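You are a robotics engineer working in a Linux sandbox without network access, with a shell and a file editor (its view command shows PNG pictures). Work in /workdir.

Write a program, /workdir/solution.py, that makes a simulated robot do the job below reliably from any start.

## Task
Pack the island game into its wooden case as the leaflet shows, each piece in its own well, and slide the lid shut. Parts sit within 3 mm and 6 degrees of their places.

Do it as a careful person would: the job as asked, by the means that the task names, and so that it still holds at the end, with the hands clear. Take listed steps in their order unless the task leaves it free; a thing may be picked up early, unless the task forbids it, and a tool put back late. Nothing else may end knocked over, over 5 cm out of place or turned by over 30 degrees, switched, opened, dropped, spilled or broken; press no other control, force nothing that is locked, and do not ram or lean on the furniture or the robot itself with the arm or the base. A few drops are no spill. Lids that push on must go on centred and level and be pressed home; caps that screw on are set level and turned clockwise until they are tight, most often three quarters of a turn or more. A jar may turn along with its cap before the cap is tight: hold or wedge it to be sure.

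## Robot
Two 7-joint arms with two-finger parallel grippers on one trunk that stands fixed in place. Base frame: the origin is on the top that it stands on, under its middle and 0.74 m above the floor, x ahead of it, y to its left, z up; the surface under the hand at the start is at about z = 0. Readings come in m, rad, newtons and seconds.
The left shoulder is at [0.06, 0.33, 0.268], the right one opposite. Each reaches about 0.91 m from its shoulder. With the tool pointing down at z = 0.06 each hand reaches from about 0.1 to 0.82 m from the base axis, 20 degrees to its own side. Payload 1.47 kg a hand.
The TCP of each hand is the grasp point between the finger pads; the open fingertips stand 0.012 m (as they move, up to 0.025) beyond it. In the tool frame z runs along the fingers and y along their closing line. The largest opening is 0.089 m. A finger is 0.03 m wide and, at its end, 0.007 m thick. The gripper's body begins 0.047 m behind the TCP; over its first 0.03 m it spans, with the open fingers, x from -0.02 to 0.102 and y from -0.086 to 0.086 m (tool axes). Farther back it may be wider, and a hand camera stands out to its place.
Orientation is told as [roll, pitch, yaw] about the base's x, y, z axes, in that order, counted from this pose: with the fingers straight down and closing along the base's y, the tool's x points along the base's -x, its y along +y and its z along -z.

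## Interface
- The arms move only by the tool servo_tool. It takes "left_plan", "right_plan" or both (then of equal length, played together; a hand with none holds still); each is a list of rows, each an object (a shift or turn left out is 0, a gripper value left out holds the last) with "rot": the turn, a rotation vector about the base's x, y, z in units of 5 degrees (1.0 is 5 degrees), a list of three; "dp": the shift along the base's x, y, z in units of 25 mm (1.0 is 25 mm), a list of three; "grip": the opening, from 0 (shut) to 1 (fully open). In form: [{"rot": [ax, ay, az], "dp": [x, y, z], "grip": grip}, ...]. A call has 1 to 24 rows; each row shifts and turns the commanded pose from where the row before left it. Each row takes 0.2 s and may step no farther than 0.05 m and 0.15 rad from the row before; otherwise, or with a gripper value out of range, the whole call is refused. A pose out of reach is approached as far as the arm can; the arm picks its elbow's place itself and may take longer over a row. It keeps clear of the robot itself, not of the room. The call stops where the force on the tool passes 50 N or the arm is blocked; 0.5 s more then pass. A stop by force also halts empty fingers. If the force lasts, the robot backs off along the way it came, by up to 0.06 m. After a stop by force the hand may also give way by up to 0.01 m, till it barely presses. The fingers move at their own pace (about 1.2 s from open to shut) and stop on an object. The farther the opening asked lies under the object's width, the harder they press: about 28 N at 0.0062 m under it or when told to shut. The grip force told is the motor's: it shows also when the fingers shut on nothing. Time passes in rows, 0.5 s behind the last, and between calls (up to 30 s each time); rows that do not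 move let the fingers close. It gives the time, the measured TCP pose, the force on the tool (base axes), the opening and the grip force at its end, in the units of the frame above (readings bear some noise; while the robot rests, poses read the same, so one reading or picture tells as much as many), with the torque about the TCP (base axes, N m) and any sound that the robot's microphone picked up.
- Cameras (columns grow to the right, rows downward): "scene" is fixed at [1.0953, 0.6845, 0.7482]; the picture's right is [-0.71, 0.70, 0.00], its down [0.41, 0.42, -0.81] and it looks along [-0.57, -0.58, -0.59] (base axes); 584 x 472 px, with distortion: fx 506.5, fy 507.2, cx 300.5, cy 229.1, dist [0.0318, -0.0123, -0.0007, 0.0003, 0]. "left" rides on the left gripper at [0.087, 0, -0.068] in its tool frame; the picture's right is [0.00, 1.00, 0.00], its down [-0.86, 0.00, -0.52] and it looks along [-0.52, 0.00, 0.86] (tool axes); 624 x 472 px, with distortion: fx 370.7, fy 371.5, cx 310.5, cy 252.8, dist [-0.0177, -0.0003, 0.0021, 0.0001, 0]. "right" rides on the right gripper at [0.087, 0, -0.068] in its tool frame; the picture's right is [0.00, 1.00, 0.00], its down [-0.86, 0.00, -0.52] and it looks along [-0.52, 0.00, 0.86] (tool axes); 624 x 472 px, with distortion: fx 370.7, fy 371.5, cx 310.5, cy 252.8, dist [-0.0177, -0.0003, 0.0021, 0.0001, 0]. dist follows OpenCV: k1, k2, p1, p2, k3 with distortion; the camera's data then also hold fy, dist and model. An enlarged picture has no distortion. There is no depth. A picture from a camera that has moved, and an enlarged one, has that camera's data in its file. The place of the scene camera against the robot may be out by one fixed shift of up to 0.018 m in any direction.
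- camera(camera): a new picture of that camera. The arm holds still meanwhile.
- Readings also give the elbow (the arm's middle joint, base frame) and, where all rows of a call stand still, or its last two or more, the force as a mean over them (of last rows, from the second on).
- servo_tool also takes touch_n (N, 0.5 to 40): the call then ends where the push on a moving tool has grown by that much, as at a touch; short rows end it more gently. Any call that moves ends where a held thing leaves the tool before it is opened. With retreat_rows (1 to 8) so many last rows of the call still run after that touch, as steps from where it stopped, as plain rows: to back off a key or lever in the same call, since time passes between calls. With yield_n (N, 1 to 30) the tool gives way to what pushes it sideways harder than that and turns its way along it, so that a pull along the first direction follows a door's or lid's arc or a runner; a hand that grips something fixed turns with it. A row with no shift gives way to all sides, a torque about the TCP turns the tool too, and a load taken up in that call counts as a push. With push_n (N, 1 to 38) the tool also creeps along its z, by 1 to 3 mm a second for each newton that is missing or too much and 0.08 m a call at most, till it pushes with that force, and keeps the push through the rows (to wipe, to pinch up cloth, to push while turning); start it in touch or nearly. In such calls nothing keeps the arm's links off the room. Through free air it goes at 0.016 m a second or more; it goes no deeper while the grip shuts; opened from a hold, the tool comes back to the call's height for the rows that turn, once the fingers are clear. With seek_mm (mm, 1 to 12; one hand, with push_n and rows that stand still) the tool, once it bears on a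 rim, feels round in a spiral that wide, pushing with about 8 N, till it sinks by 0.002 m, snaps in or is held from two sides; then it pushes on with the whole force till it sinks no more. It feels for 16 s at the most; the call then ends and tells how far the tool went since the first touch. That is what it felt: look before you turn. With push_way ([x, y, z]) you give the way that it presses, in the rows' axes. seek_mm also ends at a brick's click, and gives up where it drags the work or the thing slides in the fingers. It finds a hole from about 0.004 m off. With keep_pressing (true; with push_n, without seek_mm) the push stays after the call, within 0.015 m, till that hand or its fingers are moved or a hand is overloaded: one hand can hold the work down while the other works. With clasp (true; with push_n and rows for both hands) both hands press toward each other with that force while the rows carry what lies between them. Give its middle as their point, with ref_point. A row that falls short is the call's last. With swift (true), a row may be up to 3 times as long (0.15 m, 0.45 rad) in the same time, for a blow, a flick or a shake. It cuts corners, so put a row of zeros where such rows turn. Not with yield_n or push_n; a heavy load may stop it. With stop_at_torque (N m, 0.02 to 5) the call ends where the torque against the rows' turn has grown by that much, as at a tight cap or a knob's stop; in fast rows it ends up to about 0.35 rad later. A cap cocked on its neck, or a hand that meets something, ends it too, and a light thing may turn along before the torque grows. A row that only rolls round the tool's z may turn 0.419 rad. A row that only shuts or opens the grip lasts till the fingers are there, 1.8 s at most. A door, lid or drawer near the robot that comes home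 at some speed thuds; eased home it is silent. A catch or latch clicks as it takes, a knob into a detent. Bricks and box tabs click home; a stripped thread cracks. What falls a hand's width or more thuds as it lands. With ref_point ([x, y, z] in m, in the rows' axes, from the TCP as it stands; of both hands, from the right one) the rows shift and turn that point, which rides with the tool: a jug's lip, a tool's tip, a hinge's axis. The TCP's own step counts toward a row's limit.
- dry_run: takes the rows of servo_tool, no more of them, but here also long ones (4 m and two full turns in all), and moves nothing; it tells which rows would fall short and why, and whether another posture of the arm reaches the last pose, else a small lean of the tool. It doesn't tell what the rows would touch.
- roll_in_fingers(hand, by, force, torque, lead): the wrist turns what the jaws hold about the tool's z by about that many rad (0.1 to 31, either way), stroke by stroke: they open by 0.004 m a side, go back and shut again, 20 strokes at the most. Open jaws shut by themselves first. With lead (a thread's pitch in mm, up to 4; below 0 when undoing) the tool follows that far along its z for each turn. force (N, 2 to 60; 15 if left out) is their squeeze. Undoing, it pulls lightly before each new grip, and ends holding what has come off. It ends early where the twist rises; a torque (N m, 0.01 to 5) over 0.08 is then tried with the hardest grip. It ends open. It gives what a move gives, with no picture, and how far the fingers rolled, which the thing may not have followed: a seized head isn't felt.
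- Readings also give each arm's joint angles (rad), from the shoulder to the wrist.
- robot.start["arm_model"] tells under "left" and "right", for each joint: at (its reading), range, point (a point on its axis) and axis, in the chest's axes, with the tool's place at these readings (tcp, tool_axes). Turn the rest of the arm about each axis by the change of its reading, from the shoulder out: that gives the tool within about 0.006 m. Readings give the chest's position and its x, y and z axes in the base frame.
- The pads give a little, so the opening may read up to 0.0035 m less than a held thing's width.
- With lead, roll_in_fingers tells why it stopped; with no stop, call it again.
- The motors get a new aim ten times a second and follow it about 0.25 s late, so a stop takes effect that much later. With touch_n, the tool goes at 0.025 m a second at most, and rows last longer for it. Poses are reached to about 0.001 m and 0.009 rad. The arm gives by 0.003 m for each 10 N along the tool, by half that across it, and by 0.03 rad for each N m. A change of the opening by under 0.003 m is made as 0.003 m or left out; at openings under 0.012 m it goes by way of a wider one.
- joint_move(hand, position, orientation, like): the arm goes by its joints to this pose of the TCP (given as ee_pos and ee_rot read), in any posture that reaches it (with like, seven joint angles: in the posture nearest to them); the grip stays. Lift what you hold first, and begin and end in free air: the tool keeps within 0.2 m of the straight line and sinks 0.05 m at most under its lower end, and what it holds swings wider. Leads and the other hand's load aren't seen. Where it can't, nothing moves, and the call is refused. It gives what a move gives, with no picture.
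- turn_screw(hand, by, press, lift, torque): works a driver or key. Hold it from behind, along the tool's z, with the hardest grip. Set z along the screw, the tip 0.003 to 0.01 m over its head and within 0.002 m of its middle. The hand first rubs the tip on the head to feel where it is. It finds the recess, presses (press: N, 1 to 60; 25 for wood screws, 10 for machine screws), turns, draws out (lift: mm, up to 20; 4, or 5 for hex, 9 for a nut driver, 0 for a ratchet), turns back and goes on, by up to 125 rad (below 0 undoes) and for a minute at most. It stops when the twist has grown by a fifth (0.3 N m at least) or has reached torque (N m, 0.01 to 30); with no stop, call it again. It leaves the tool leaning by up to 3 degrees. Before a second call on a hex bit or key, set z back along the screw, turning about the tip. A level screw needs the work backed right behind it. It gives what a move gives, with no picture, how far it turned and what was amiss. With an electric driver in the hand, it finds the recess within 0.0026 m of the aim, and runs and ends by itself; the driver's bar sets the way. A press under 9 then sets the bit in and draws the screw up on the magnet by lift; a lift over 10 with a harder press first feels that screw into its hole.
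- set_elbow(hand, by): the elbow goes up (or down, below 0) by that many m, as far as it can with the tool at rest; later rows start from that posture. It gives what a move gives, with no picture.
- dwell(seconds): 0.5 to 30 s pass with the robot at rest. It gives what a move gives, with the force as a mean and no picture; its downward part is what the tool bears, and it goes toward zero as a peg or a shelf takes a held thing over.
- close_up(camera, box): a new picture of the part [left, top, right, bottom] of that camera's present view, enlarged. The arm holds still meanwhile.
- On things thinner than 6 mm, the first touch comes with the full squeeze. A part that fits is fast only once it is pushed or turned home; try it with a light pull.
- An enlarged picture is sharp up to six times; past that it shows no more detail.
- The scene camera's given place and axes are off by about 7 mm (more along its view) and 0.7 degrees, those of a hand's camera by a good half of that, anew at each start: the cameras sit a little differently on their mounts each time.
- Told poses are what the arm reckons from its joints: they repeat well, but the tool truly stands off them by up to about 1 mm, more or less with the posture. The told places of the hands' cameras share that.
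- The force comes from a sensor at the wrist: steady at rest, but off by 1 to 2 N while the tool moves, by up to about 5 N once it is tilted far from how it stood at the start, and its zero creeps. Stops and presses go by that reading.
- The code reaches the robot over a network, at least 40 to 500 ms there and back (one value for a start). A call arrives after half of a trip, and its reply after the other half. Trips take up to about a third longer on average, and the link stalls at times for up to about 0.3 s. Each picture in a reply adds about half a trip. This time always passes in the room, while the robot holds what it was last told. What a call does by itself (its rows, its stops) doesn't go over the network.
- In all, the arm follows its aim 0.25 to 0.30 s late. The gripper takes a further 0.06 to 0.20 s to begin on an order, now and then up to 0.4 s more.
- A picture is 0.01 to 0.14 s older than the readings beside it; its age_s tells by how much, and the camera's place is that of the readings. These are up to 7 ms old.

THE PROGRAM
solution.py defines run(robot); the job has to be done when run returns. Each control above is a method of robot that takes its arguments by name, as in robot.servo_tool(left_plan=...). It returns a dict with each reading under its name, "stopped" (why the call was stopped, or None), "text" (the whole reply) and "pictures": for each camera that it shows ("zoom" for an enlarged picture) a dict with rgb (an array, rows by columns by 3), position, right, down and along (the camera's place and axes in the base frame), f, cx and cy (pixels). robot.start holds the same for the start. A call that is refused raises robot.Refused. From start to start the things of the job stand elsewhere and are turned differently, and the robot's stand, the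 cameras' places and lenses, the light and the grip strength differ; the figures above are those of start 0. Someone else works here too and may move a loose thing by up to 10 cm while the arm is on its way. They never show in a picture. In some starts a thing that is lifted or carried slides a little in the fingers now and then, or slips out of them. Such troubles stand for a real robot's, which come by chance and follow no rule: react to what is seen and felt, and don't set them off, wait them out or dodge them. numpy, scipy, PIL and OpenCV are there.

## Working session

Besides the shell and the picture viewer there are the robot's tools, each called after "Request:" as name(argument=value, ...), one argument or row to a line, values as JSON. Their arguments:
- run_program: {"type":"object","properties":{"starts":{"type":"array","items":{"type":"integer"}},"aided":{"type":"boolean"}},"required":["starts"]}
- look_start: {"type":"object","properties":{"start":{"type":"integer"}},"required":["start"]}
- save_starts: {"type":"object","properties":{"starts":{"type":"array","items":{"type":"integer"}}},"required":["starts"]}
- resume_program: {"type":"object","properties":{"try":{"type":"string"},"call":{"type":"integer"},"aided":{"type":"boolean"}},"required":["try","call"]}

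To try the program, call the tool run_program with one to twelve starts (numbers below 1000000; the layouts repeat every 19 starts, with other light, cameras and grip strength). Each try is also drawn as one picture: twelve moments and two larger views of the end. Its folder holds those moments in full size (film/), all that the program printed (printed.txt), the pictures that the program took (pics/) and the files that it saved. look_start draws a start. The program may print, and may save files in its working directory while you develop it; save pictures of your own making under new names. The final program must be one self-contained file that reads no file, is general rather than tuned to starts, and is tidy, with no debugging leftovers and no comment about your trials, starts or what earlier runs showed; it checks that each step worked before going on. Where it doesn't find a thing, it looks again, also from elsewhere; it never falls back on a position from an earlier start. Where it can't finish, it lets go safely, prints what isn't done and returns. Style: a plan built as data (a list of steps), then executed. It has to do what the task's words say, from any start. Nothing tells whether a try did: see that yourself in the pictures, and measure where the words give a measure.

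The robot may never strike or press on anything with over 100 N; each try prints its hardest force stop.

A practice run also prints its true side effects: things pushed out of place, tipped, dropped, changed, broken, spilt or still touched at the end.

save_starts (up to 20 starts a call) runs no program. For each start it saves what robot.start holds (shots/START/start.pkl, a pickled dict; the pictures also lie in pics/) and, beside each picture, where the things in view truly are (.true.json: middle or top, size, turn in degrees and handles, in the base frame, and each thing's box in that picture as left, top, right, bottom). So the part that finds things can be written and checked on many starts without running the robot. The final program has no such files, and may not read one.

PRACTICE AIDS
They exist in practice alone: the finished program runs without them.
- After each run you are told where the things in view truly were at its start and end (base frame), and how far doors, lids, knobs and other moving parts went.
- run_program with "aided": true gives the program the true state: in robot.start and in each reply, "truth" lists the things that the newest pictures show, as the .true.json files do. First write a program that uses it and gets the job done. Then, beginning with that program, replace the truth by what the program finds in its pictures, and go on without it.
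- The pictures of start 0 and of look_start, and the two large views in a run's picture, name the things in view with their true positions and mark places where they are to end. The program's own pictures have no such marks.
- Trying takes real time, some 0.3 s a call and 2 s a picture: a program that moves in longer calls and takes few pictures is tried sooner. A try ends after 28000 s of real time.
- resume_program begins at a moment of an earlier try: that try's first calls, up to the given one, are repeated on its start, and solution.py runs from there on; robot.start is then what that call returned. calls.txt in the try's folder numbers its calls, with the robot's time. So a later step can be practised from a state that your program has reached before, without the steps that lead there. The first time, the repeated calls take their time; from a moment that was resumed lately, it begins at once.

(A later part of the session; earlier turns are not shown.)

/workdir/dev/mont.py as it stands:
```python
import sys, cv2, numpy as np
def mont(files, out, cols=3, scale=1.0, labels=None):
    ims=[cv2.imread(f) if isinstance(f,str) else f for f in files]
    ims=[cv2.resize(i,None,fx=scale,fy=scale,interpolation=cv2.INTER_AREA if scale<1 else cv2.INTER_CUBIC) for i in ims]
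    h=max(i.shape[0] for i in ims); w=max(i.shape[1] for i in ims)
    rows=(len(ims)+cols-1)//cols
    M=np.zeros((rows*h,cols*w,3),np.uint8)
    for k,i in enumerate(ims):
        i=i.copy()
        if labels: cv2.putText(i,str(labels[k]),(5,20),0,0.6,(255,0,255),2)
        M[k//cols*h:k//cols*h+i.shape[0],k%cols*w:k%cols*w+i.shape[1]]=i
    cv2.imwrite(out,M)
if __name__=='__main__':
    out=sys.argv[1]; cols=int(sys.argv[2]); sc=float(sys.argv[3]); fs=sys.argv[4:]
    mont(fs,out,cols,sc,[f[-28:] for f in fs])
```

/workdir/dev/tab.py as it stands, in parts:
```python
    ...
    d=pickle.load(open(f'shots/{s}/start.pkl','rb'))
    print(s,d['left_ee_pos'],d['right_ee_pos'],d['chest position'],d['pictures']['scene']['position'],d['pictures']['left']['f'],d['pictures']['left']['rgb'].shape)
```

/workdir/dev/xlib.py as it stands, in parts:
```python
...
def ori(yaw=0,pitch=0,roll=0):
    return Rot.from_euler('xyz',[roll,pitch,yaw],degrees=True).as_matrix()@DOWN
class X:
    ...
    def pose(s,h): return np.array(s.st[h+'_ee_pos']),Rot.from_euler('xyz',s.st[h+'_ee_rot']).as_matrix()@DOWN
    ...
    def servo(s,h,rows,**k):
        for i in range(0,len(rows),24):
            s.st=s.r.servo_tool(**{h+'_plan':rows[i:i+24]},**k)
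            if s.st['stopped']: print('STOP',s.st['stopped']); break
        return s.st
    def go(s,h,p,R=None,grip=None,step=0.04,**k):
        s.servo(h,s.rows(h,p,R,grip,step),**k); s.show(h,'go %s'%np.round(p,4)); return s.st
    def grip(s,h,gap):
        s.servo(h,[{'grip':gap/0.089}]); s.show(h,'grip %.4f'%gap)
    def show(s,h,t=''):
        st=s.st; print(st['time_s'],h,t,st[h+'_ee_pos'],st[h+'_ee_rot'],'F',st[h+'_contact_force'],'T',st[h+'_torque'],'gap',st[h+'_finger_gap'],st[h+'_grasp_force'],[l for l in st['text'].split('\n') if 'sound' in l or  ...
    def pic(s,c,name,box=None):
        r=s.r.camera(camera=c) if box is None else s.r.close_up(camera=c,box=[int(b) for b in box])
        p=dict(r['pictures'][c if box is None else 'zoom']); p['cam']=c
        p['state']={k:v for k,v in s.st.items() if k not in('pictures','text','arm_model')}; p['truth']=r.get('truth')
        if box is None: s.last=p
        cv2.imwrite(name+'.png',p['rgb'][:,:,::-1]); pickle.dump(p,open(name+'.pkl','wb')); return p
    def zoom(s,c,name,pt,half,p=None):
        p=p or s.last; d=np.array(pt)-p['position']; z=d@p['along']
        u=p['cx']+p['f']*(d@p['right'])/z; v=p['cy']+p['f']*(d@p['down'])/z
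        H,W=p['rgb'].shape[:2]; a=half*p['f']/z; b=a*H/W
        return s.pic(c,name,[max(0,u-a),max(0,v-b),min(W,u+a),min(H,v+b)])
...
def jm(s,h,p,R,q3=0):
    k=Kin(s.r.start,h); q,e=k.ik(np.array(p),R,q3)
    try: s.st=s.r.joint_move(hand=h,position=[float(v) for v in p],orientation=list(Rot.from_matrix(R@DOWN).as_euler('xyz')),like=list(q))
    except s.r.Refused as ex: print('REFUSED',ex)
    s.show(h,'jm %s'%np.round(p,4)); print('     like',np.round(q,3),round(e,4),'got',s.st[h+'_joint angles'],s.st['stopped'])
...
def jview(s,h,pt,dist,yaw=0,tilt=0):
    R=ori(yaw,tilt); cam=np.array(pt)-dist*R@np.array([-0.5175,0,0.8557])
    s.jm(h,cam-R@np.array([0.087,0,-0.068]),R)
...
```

View /workdir/dev/m.png

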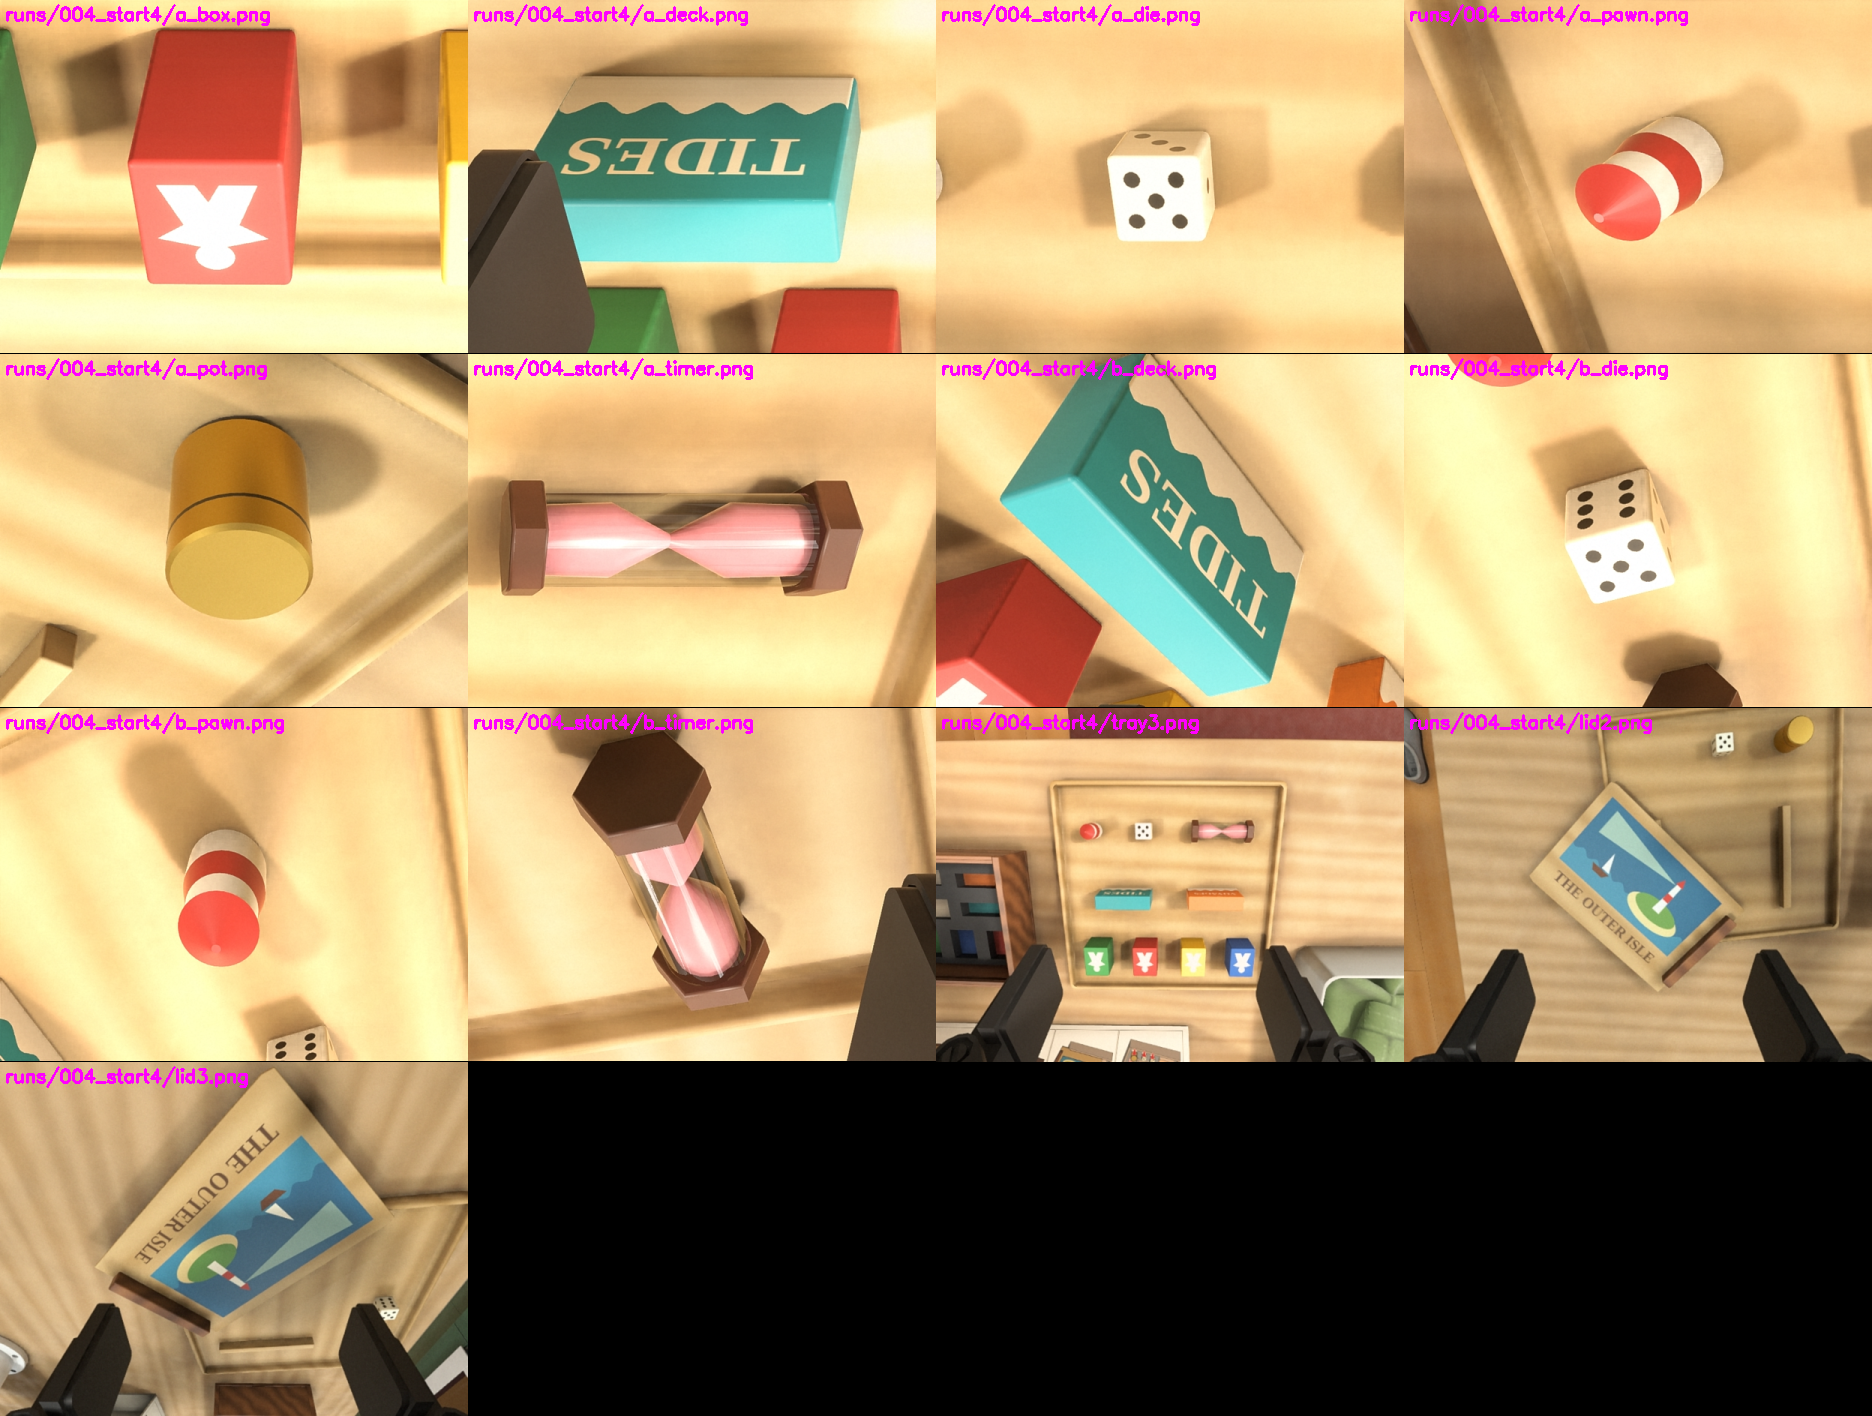

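```bash
cd /workdir; cat > dev/geo.py <<'E'
import pickle, numpy as np, cv2, glob
from scipy.spatial.transform import Rotation as Rot
from scipy.optimize import least_squares
from scipy.ndimage import map_coordinates, gaussian_filter1d
DOWN=np.diag([-1.,1,-1])
def load(f):
    p=pickle.load(open(f,'rb')); p['im']=cv2.GaussianBlur(p['rgb'].astype('f4'),(0,0),0.8); p['name']=f
    R=np.c_[p['right'],p['down'],p['along']]; p['R']=Rot.from_matrix(R).as_matrix(); return p
def cam(p,m):
    return p['position']+p['R']@m[:3]*1e-3, p['R']@Rot.from_rotvec(np.radians(m[3:6])).as_matrix()
def proj(p,m,P):
    c,R=cam(p,m); d=(P-c)@R; x=d[...,0]/d[...,2]; y=d[...,1]/d[...,2]
    if 'dist' in p:
        k1,k2,p1,p2,k3=p['dist']; r=x*x+y*y; g=1+k1*r+k2*r*r+k3*r**3
        x,y=x*g+2*p1*x*y+p2*(r+2*x*x),y*g+p1*(r+2*y*y)+2*p2*x*y
    s=1+(m[6]*0.01 if len(m)>6 else 0); o=m[7] if len(m)>7 else 0
    return np.stack([p['cx']+o+s*p['f']*x,p['cy']+o+s*p.get('fy',p['f'])*y],-1)
def rect(p,m,T,xr,yr,z,res):
    a,b=np.meshgrid(np.arange(*xr,res),np.arange(yr[1],yr[0],-res)); P=T(np.stack([a,b,a*0+z],-1))
    uv=proj(p,m,P).astype('f4'); return cv2.remap(p['rgb'],uv[...,0],uv[...,1],cv2.INTER_CUBIC)[:,:,::-1].copy()
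def search(p,uv,n,rng,signed):
    t=np.arange(-rng,rng+.01,0.25); S=(uv[:,None]+t[None,:,None]*n[:,None]).astype('f4')
    I=cv2.remap(p['im'],S[...,0],S[...,1],cv2.INTER_CUBIC)
    G=gaussian_filter1d(I,2,axis=1,order=1,mode='nearest')*4
    g=np.linalg.norm(G,axis=2); g=np.where(signed[:,None]&(np.take_along_axis(G,np.abs(G).argmax(2)[...,None],2)[...,0]>0),0,g)
    k=np.clip(g.argmax(1),1,len(t)-2); i=np.arange(len(k)); a,b,c=g[i,k-1],g[i,k],g[i,k+1]
    ok=(b>=a)&(b>=c)&(b>3); d=t[k]+0.25*0.5*(a-c)/np.minimum(a-2*b+c,-1e-6)
    return uv+d[:,None]*n, ok
def hitbox(P,c,lo,hi):
    d=c-P; 
    with np.errstate(all='ignore'): a=(np.array(lo)+.05-P)/d; b=(np.array(hi)-.05-P)/d
    t0=np.minimum(a,b).max(1); t1=np.maximum(a,b).min(1); return (t1>np.maximum(t0,0))
def fingers(p,m,W):
    h=p['cam']; st=p['state']; t=np.array(st[h+'_ee_pos']); R=Rot.from_euler('xyz',st[h+'_ee_rot']).as_matrix()@DOWN
    P=(W-t)@R*1e3; c=(cam(p,m)[0]-t)@R*1e3; g=st[h+'_finger_gap']*500
    return hitbox(P,c,[-19,g-3,-60],[19,g+20,15])|hitbox(P,c,[-19,-g-20,-60],[19,-g+3,15])
E
cat > dev/geo_case.py <<'E'
from geo import *
import sys
pics=[load(f) for f in sorted(glob.glob('runs/004_start4/case*.pkl')) if 'case4' not in f]
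v=dict(X=491,Y=98,A=89,Z=0,m0=0,m1=0,m2=0,m3=0,m4=0,m5=0,m6=0,m7=0,top=20,H=64,L=120,W=85)
wells={'r':(-78,45,35,45),'b':(-26,45,35,45),'g':(26,45,35,45),'y':(78,45,35,45),'t':(-66,-8,71,21),'o':(-66,-48,71,21),'s':(22,-8,78,30),'d':(-3,-50,23,23),'e':(37,-50,23,23),'p':(87,-6,23,0),'c':(83,-50,33,0)}
for k,w in wells.items():
    for n,x in zip('xywh',w): v[k+n]=x
    v[k+'z']=8
def T(v): 
    R=Rot.from_euler('z',v['A'],degrees=True).as_matrix(); t=np.array([v['X'],v['Y'],v['Z']]); return (lambda P:(P@R.T+t)*1e-3),(lambda W:(W*1e3-t)@R)
def ring(x,y,w,h,z,n=10):
    if h==0:
        a=np.arange(32)*np.pi/16; P=np.c_[x+w/2*np.cos(a),y+w/2*np.sin(a),a*0+z]; return P,np.c_[-np.sin(a),np.cos(a),a*0]
    C=np.array([[x-w/2,y-h/2,z],[x+w/2,y-h/2,z],[x+w/2,y+h/2,z],[x-w/2,y+h/2,z]]); D=np.roll(C,-1,0)-C; t=np.linspace(.1,.9,n)
    return (C[:,None]+t[:,None]*D[:,None]).reshape(-1,3),np.repeat(D/np.linalg.norm(D,axis=1)[:,None],n,0)
def model(v,c=None):
    P=[];D=[];V=[];S=[]
    for k in wells:
        x,y,w,h=[v[k+n] for n in 'xywh']
        for z,z2 in ((v['top'],v[k+'z']),(v[k+'z'],v['top'])):
            p,d=ring(x,y,w,h,z); P.append(p); D.append(d)
            if c is not None:
                q=p+(c-p)*((z2-z)/(c[2]-z)); e=np.hypot(q[:,0]-x,q[:,1]-y)-w/2 if h==0 else np.maximum(abs(q[:,0]-x)-w/2,abs(q[:,1]-y)-h/2)
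                out=((c-p)*np.c_[d[:,1],-d[:,0],d[:,2]]).sum(1)/(c[2]-z)
                rim=(z>z2)&(out<-0.25)&FINE
                V.append((e<-0.5)|rim); S.append(~rim)
    p,d=ring(0,0,2*v['L'],2*v['W'],v['H'],30); P.append(p); D.append(d)
    if c is None: return np.vstack(P)
    V.append((p[:,0]<v['L']-1)&FINE); S.append(np.zeros(len(p),bool))
    P=np.vstack(P); V=np.concatenate(V)
    for lo,hi in (([-119,75,0],[119,84,64]),([-119,-84,0],[119,-75,64]),([-119,-84,0],[-111,84,64]),([111,-84,0],[119,84,56])): V&=~hitbox(P,c,lo,hi)
    return P,np.vstack(D),V,np.concatenate(S)
M=lambda v:np.array([v['m%d'%i] for i in range(8)],float)
base=['X','Y','A','m0','m1','m2','m3','m4','m5']
allk=[k for k in v if k not in('Z','ph','ch','H','L','W')+tuple(sys.argv[1:])]
for rng,keys,FINE in ((8,base,False),(5,base,False),(3,[k for k in allk if k not in('m6','top')],False),(2,allk,True),(1,allk,True),(.8,allk,True),(.8,allk,True)):
    obs=[]
    for p in pics:
        f,fi=T(v); m=M(v); P,D,V,S=model(v,fi(cam(p,m)[0])); uv=proj(p,m,f(P)); t=proj(p,m,f(P+D*.1))-uv; t/=np.linalg.norm(t,axis=1)[:,None]; n=np.c_[-t[:,1],t[:,0]]
        H,W=p['rgb'].shape[:2]; V&=(uv>5).all(1)&(uv[:,0]<W-6)&(uv[:,1]<H-6)&~fingers(p,m,f(P))
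        q,ok=search(p,uv,n,rng*p['f']/250,S); i=np.flatnonzero(V&ok); obs.append((i,q[i],n[i]))
    def res(x):
        w=dict(v); w.update(zip(keys,x)); W=T(w)[0](model(w))
        return np.concatenate([((proj(p,M(w),W[i])-q)*n).sum(1)*370/p['f'] for p,(i,q,n) in zip(pics,obs)])
    r=least_squares(res,[v[k] for k in keys],loss='cauchy',f_scale=rng*.3,max_nfev=15); v.update(zip(keys,r.x)); print(rng,len(r.fun),np.median(abs(r.fun)))
print({k:round(float(v[k]),2) for k in list(v)[:16]})
for k in wells: print(k,[round(float(v[k+n]),2) for n in 'xywhz'])
pickle.dump(v,open('dev/v.pkl','wb'))
for p,(i,q,n) in zip(pics,obs):
    def res(x):
        w=dict(v); 
        for k,d in zip('XYZA',x): w[k]+=d
        return ((proj(p,M(w),T(w)[0](model(w))[i])-q)*n).sum(1)*370/p['f']
    r=least_squares(res,np.zeros(4),loss='cauchy',f_scale=.3); st=p['state']; R=Rot.from_euler('xyz',st['right_ee_rot']).as_matrix()@DOWN
    print(p['name'][-12:],r.x.round(2),np.median(abs(r.fun)).round(3),((p['position']-st['right_ee_pos'])@R*1e3).round(1),(R.T@p['along']).round(4))
E
time PYTHONPATH=dev python3 dev/geo_case.py;  PYTHONPATH=dev python3 dev/geo_case.py m6 | sed -n 8,10p
```

```text
Traceback (most recent call last):
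  File "/workdir/dev/geo_case.py", line 1, in <module>
    from geo import *
  File "/workdir/dev/geo.py", line 1, in <module>
    import pickle, numpy as np, cv2, glob
ModuleNotFoundError: No module named 'cv2'

real	0m0.271s
user	0m0.259s
sys	0m0.031s
Traceback (most recent call last):
  File "/workdir/dev/geo_case.py", line 1, in <module>
    from geo import *
  File "/workdir/dev/geo.py", line 1, in <module>
    import pickle, numpy as np, cv2, glob
ModuleNotFoundError: No module named 'cv2'
```

```bash
cd /workdir; time python3 dev/geo_case.py;  python3 dev/geo_case.py m6 | sed -n 8,10p
```

```text
8 2807 2.3475414012406817
5 2921 2.0487896848419656
3 2748 0.2354677659423442
2 4411 0.16919741125264498
1 4295 0.11015317523091064
0.8 4199 0.08490881777202887
0.8 4179 0.0832995824846949
{'X': 492.12, 'Y': 97.9, 'A': 88.43, 'Z': 0.0, 'm0': 5.67, 'm1': 0.86, 'm2': -11.94, 'm3': 0.29, 'm4': -0.45, 'm5': -0.01, 'm6': 0.17, 'm7': -0.51, 'top': 20.41, 'H': 64.0, 'L': 120.0, 'W': 85.0}
r [-78.38, 46.37, 33.28, 42.84, 6.62]
b [-26.22, 47.15, 33.22, 41.22, 6.55]
g [25.94, 47.11, 33.15, 41.28, 6.5]
y [79.78, 47.01, 29.6, 41.35, 6.76]
t [-66.41, -5.88, 69.32, 19.0, 5.69]
o [-66.4, -46.08, 69.4, 19.17, 5.73]
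s [23.9, -4.96, 76.55, 28.78, 10.62]
d [-0.21, -49.12, 21.24, 21.2, 12.62]
e [41.78, -49.14, 17.48, 21.21, 12.71]
p [89.2, -2.99, 20.87, 0.0, 8.61]
c [86.06, -47.15, 31.17, 0.0, 8.68]
t4/case1.pkl [-0.12  0.1  -0.07 -0.02] 0.078 [ 85.2  -0.1 -66.6] [-0.5173  0.0011  0.8558]
t4/case2.pkl [-0.02 -0.   -0.04  0.03] 0.088 [ 85.   -0.  -66.5] [-0.5172  0.0018  0.8559]
/case2_0.pkl [-0.05 -0.05 -0.07  0.04] 0.061 [ 85.1   0.1 -66.4] [-0.5172  0.0018  0.8558]
/case2_1.pkl [ 0.03 -0.06  0.06  0.01] 0.049 [ 85.2   0.1 -66.4] [-0.5172  0.0018  0.8558]
t4/case3.pkl [0.05 0.05 0.12 0.01] 0.07 [ 85.2  -0.2 -66.5] [-5.184e-01  1.000e-04  8.550e-01]
/case3_0.pkl [ 0.03  0.11  0.2  -0.01] 0.067 [ 85.2  -0.2 -66.5] [-0.5185 -0.      0.855 ]
/case3_1.pkl [ 0.02  0.09  0.19 -0.01] 0.066 [ 85.1  -0.2 -66.5] [-5.186e-01 -1.000e-04  8.550e-01]
t4/case5.pkl [ 0.02 -0.01 -0.05  0.01] 0.08 [ 85.5  -0.  -66.7] [-5.173e-01 -2.000e-04  8.558e-01]
/case5_0.pkl [-0.01 -0.   -0.01 -0.  ] 0.054 [ 85.4  -0.  -66.7] [-0.5174  0.      0.8558]
/case5_1.pkl [ 0.03 -0.04 -0.03  0.  ] 0.039 [ 85.4  -0.  -66.7] [-5.174e-01  1.000e-04  8.557e-01]
t4/case6.pkl [ 0.01 -0.01 -0.01 -0.  ] 0.079 [ 85.2  -0.  -66.5] [-5.164e-01  6.000e-04  8.564e-01]
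{'X': 492.11, 'Y': 97.92, 'A': 88.43, 'Z': 0.0, 'm0': 5.65, 'm1': 0.86, 'm2': -11.6, 'm3': 0.29, 'm4': -0.45, 'm5': -0.01, 'm6': 0.0, 'm7': -0.51, 'top': 20.41, 'H': 64.0, 'L': 120.0, 'W': 85.0}
r [-78.44, 46.38, 33.3, 42.86, 6.62]
b [-26.25, 47.17, 33.23, 41.24, 6.53]
real	0m11.985s
user	0m17.075s
sys	0m0.269s
```

```bash
cd /workdir; python3 - <<'E'
s=open('dev/geo_case.py').read()
s=s.replace("X=491,Y=98,A=89,Z=0,m0=0,m1=0,m2=0,m3=0,m4=0,m5=0,m6=0,m7=0","X=492,Y=98,A=88.4,Z=0,m0=5.6,m1=0.8,m2=-11.5,m3=0.3,m4=-.45,m5=0,m6=0,m7=-.5")
a=s.index("wells={"); b=s.index("\n",a)
s=s[:a]+"wells={'r':(-78,46,33,43),'b':(-26,46,33,43),'g':(26,46,33,43),'y':(78,46,33,43),'t':(-66,-6,69,19),'o':(-66,-46,69,19),'s':(24,-5,76,29),'d':(0,-49,21,21),'e':(40,-49,21,21),'p':(89,-3,21,0),'c':(86,-47,31,0)}"+s[b:]
s=s.replace("v[k+'z']=8","v[k+'z']=dict(t=5.5,o=5.5,s=10.5,d=12.5,e=12.5,p=8.5,c=8.5).get(k,6.5)")
s=s.replace("((8,base,False),(5,base,False),(3,","((2,base,False),(1.5,").replace("(2,allk,True),","").replace("'H','L','W')","'H','rx','yx')")
open('dev/geo_case.py','w').write(s)
E
python3 dev/geo_case.py m6 | head -17
cat > dev/r1.py <<'E'
from geo import *
from mont import mont
v=pickle.load(open('dev/v.pkl','rb')); m=np.array([v['m%d'%i] for i in range(8)])
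R=Rot.from_euler('z',v['A'],degrees=True).as_matrix(); t=np.array([v['X'],v['Y'],v['Z']]); T=lambda P:(P@R.T+t)*1e-3
ims=[rect(load('runs/004_start4/case%s.pkl'%n),m,T,(95,130),yr,64,0.1) for yr in((65,95),(-95,-65)) for n in('2_1','3_1','5_1')]
for i in ims:
    for k in range(0,350,50): i[:,k]=i[:,k]//2+[0,127,0]; i[min(k,299)]=i[min(k,299)]//2+[0,127,0]
ims=ims[:3]+[cv2.resize(cv2.imread('runs/004_start4/mouth%s.png'%n),(396,300),interpolation=cv2.INTER_AREA) for n in('1','b1')]+ims[3:]+[cv2.resize(cv2.imread('runs/004_start4/mouth%s.png'%n),(396,300),interpolation=cv2.INTER_AREA) for n in('2','b2')]
mont(ims,'dev/m.png',5)
E
python3 dev/r1.py
```

```text
2 2788 0.2011299924356859
1.5 2697 0.14098760392481385
1 3437 0.09934636456069337
0.8 3336 0.08462422561052749
0.8 3175 0.08227373245650345
{'X': 523.9, 'Y': 96.95, 'A': 88.42, 'Z': 0.0, 'm0': 5.63, 'm1': 1.1, 'm2': -10.79, 'm3': 0.33, 'm4': -0.45, 'm5': 0.01, 'm6': 0.0, 'm7': -0.49, 'top': 20.56, 'H': 64.0, 'L': 36.93, 'W': 1300.49}
r [-78.0, 78.01, 33.21, 42.79, 6.81]
b [-26.04, 78.83, 33.12, 41.09, 6.71]
g [25.94, 78.77, 33.05, 41.15, 6.65]
y [78.0, 78.64, 32.72, 41.23, 6.92]
t [-57.14, -36.11, 67.98, -44.13, 5.11]
o [-66.12, -14.1, 69.19, 19.14, 5.94]
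s [23.89, 6.56, 76.28, 69.23, 10.8]
d [-0.14, -17.14, 21.15, 21.12, 12.87]
e [40.92, -17.17, 18.96, 21.13, 12.97]
p [89.03, 28.79, 20.76, 0.0, 8.76]
c [85.84, -15.19, 31.06, 0.0, 8.9]
```

View /workdir/dev/m.png

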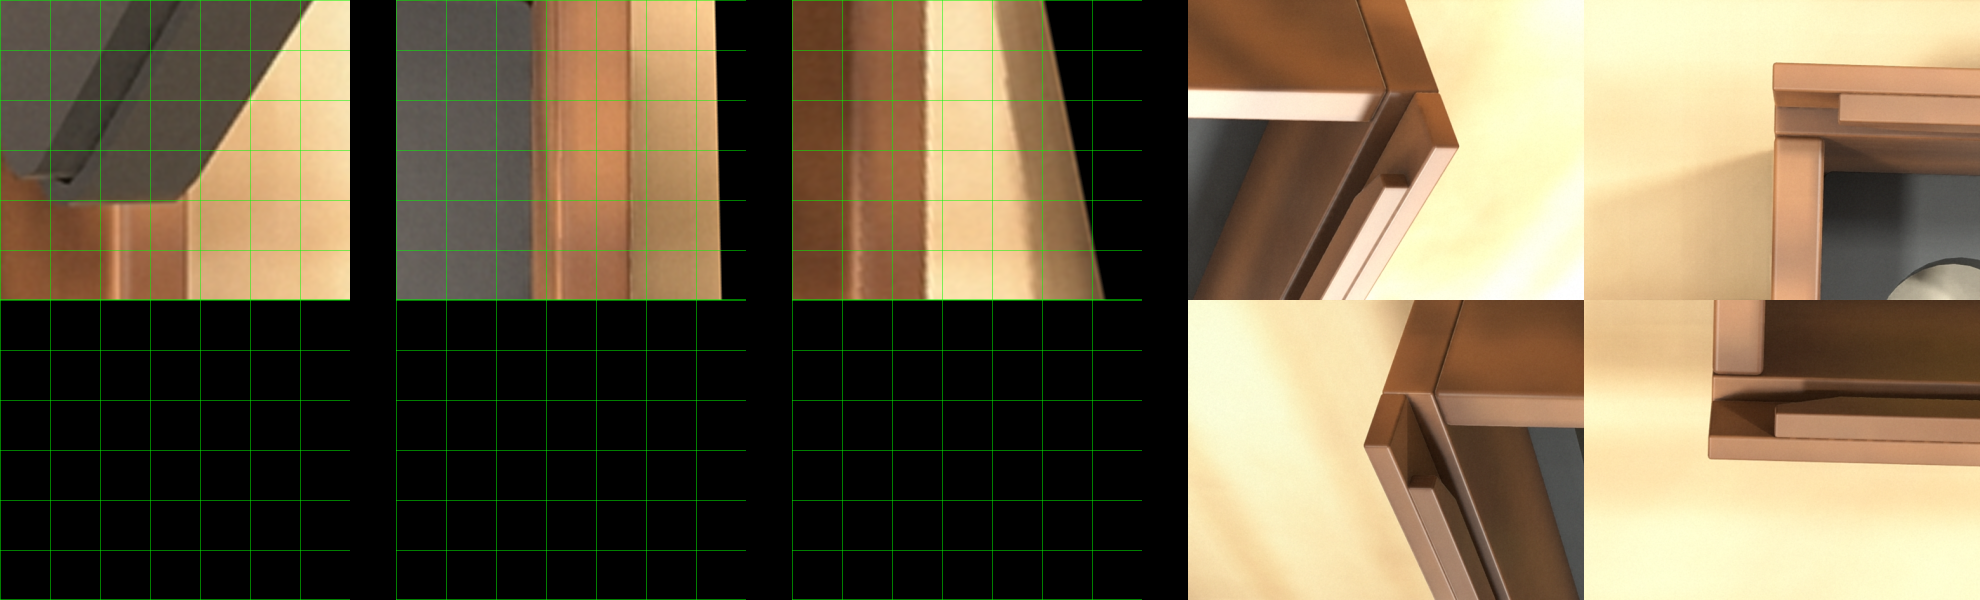

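```bash
cd /workdir; python3 - <<'E'
s=open('dev/geo_case.py').read()
s=s.replace("return np.concatenate([((proj(p,M(w),W[i])-q)*n).sum(1)*370/p['f'] for p,(i,q,n) in zip(pics,obs)])","return np.concatenate([((proj(p,M(w),W[i])-q)*n).sum(1)*370/p['f'] for p,(i,q,n) in zip(pics,obs)]+[0.01*(x-[v[k] for k in keys])]*10)")
s=s.replace(",46,33,43",",46.3,33,43").replace("m2=-11.5","m2=-10.8")
s=s.replace("((2,base,False),(1.5,","((2,base,False),(2,base,False),(2,[k for k in allk if k[1:] not in 'wh' and k not in 'LW'],False),(1.5,")
open('dev/geo_case.py','w').write(s)
E
python3 dev/geo_case.py m6 | head -19
cat > dev/r2.py <<'E'
from geo import *
from mont import mont
v=pickle.load(open('dev/v.pkl','rb')); m=np.array([v['m%d'%i] for i in range(8)])
R=Rot.from_euler('z',v['A'],degrees=True).as_matrix(); t=np.array([v['X'],v['Y'],v['Z']]); T=lambda P:(P@R.T+t)*1e-3
ims=[rect(load('runs/004_start4/case%s.pkl'%n),m,T,(0,130),(-90,90),z,0.25) for n,z in (('2_1',20.5),('3_1',20.5),('2',64))]
for i in ims:
    i[:,::40]=i[:,::40]//2+[0,100,0]; i[::40]=i[::40]//2+[0,100,0]
mont(ims,'dev/m.png',3)
E
python3 dev/r2.py
```

```text
2 2937 0.24547389420935006
2 2888 0.24444403400501102
2 3185 0.1977967459159994
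1.5 3403 0.11546519942278462
1 4889 0.09413714043803495
0.8 4801 0.07571755363730102
0.8 4799 0.0748026243676397
{'X': 492.1, 'Y': 97.86, 'A': 88.38, 'Z': 0.0, 'm0': 5.62, 'm1': 1.0, 'm2': -11.19, 'm3': 0.32, 'm4': -0.44, 'm5': 0.04, 'm6': 0.0, 'm7': -0.52, 'top': 20.57, 'H': 64.0, 'L': 119.8, 'W': 84.86}
r [-78.0, 46.27, 33.57, 42.79, 6.82]
b [-26.14, 47.07, 33.15, 41.15, 6.7]
g [25.94, 47.03, 33.07, 41.21, 6.64]
y [78.0, 46.92, 32.86, 41.29, 6.92]
t [-66.27, -5.9, 69.19, 18.99, 5.85]
o [-66.25, -46.01, 69.3, 19.16, 5.89]
s [23.9, -4.97, 76.39, 28.74, 10.77]
d [-0.16, -49.04, 21.18, 21.16, 12.8]
e [40.97, -49.06, 18.99, 21.17, 12.89]
p [90.11, -2.46, 18.75, 0.0, 8.83]
c [85.95, -47.07, 31.11, 0.0, 8.84]
```

View /workdir/dev/m.png

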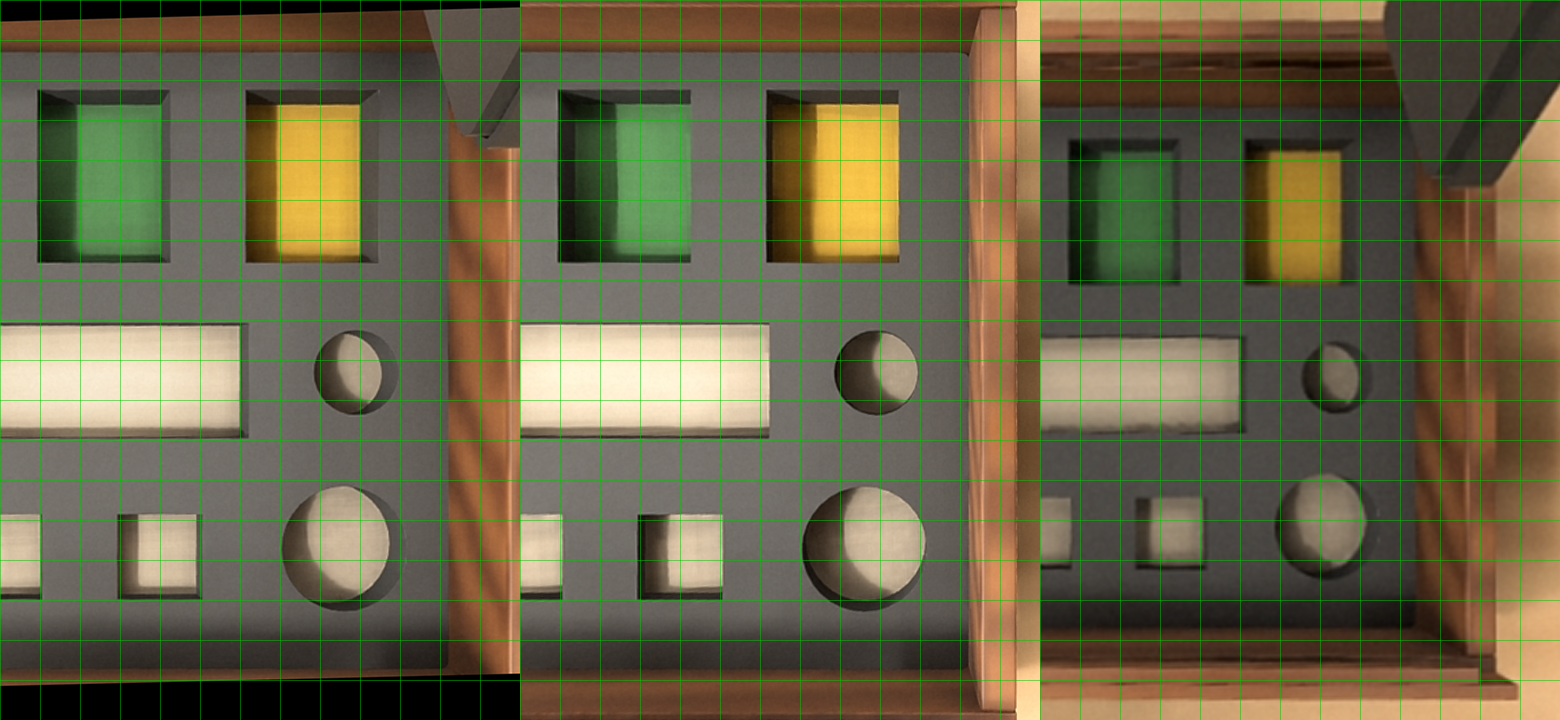

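```bash
cd /workdir; cat >> dev/xlib.py <<'E'
def tip(g): return 0.012+np.sqrt(0.055**2-(0.035465-(0.089-g)/2)**2)-0.042039
def Rz(a): return Rot.from_euler('z',a,degrees=True).as_matrix()
def quiet(f):
    def run(robot):
        import io,contextlib,traceback
        with open('log.txt','w') as o, contextlib.redirect_stdout(o):
            try: f(robot)
            except Exception: traceback.print_exc(file=o)
    return run
E
cat > dev/e3.py <<'E'
@quiet
def run(robot):
    x=X(robot)
    C=np.array([0.4921,0.0979,0]); A=88.4
    x.jview('left',[0.5,0.05,0.2],0.27,-90,-59)
    B=x.T('box'); D=x.T('deck')
    jobs=[('red',B[0],(-78,46,6),90,32,14,(0,0)),('blue',B[1],(-26,46,6),90,32,14,(1.2,0)),('green',B[2],(26,46,6),90,32,14,(1.5,-1.5)),('yellow',B[3],(78,46,6),90,32,14,(0,0)),
      ('teal',D[0],(-66,-6,5),180,18,16,(0,0)),('orange',D[1],(-66,-46,5),180,18,16,(-1,1)),('timer',x.T('timer')[0],(24,-5,10),90,75,12,(0,0)),('pawn',x.T('pawn')[0],(89,-3,8),180,20,26,(0,0)),('die',x.T('die')[0],(0,-49,12),90,20,10,(1,1))]
    for n,t,w,rel,wd,depth,off in jobs:
        print('==',n); h='right'; wd*=1e-3
        z=t['foot_top_z'][1]-depth*1e-3+tip(wd); p=np.r_[t['centre'][:2],z]; R=ori(90+rel)
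        x.jm(h,p+[0,0,0.06],R); x.grip(h,min(0.089,wd+0.014)); x.pic(h,n+'_hover')
        x.go(h,p,R,touch_n=8); x.grip(h,wd-0.006); x.pic(h,n+'_grip')
        x.go(h,p+[0,0,0.08],R)
        if n in('pawn','timer','orange','die'):
            x.jm(h,[0.5,0.05,0.22],R); x.pic('left',n+'_side'); x.zoom('left',n+'_sidez',[0.5,0.05,0.215],0.06)
        q=C+Rz(A)@(np.array(w)+[off[0],off[1],0])*1e-3+[0,0,z-0.005]; R=ori(A+rel); rim=0.020-w[2]*1e-3
        x.jm(h,q+[0,0,0.08],R); x.pic(h,n+'_over')
        x.go(h,q+[0,0,rim+0.004],R,touch_n=6); x.pic(h,n+'_low')
        st=x.go(h,q-[0,0,0.002],R,step=0.002,touch_n=4)
        if st[h+'_ee_pos'][2]>q[2]+0.003:
            x.servo(h,[{}]*3,push_n=6,seek_mm=3); x.show(h,'seek'); print(x.st['text'].split('time_s')[0], [l for l in x.st['text'].split('\n')[-3:] if 'chest' not in l])
        x.grip(h,wd+0.004); x.go(h,x.pose(h)[0]+[0,0,0.08]); x.pic(h,n+'_done')
E
cat dev/xlib.py dev/e3.py > solution.py
```

```text
(no output)
```

Request:
run_program(
  starts=[4],
  aided=true,
)

```text
start 4: the program ran to its end; ended at 243 s after 154 calls; force stops 0; side effects: none; picture: runs/005_start4/film.png
truly, at the start (base frame, m): game case middle [0.491, 0.098, 0.032], turned 89.0 degrees; player box middle [0.43, -0.185, 0.023], turned 90.0 degrees; player box middle [0.43, -0.315, 0.023], turned 90.0 degrees; player box middle [0.43, -0.12, 0.023], turned 90.0 degrees; player box middle [0.43, -0.25, 0.023], turned 90.0 degrees; card deck middle [0.515, -0.16, 0.027], turned 90.0 degrees; card deck middle [0.515, -0.275, 0.027], turned 90.0 degrees; sand timer middle [0.6, -0.282, 0.017], turned -180.0 degrees; game die middle [0.6, -0.185, 0.015], turned 90.0 degrees; game die middle [0.619, 0.455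, 0.015], turned 97.0 degrees; coin pot middle [0.628, 0.376, 0.022], turned 97.0 degrees; lighthouse pawn middle [0.6, -0.12, 0.026], turned 90.0 degrees; sliding lid middle [0.44, 0.556, 0.027], turned -133.0 degrees; island game leaflet middle [0.201, -0.038, 0.133], turned 90.0 degrees; island game tray middle [0.519, 0.444, 0.009], turned 97.0 degrees; island game tray middle [0.515, -0.215, 0.008], turned 90.0 degrees
truly, at the end (base frame, m): game case middle [0.496, 0.186, 0.032], turned 88.0 degrees; player box middle [0.459, -0.183, 0.023], turned 91.0 degrees; player box middle [0.449, 0.162, 0.025], turned 87.0 degrees; player box middle [0.45, 0.215, 0.025], turned 88.0 degrees; player box middle [0.447, 0.052, 0.018], turned 88.0 degrees; card deck middle [0.496, 0.032, 0.022], turned 88.0 degrees; card deck middle [0.535, 0.03, 0.022], turned 89.0 degrees; sand timer middle [0.496, 0.118, 0.032], turned 172.0 degrees; game die middle [0.538, 0.099, 0.03], turned 88.0 degrees; game die middle [0.621, 0.472, 0.015], turned 92.0 degrees; coin pot middle [0.624, 0.392, 0.022], turned 92.0 degrees; lighthouse pawn middle [0.498, 0.187, 0.032], turned 90.0 degrees; sliding lid middle [0.451, 0.586, 0.027], turned -138.0 degrees; island game tray middle [0.515, -0.215, 0.008], turned 90.0 degrees; island game tray middle [0.521, 0.468, 0.009], turned 92.0 degrees; island game leaflet middle [0.205, -0.044, 0.133], turned 92.0 degrees
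```

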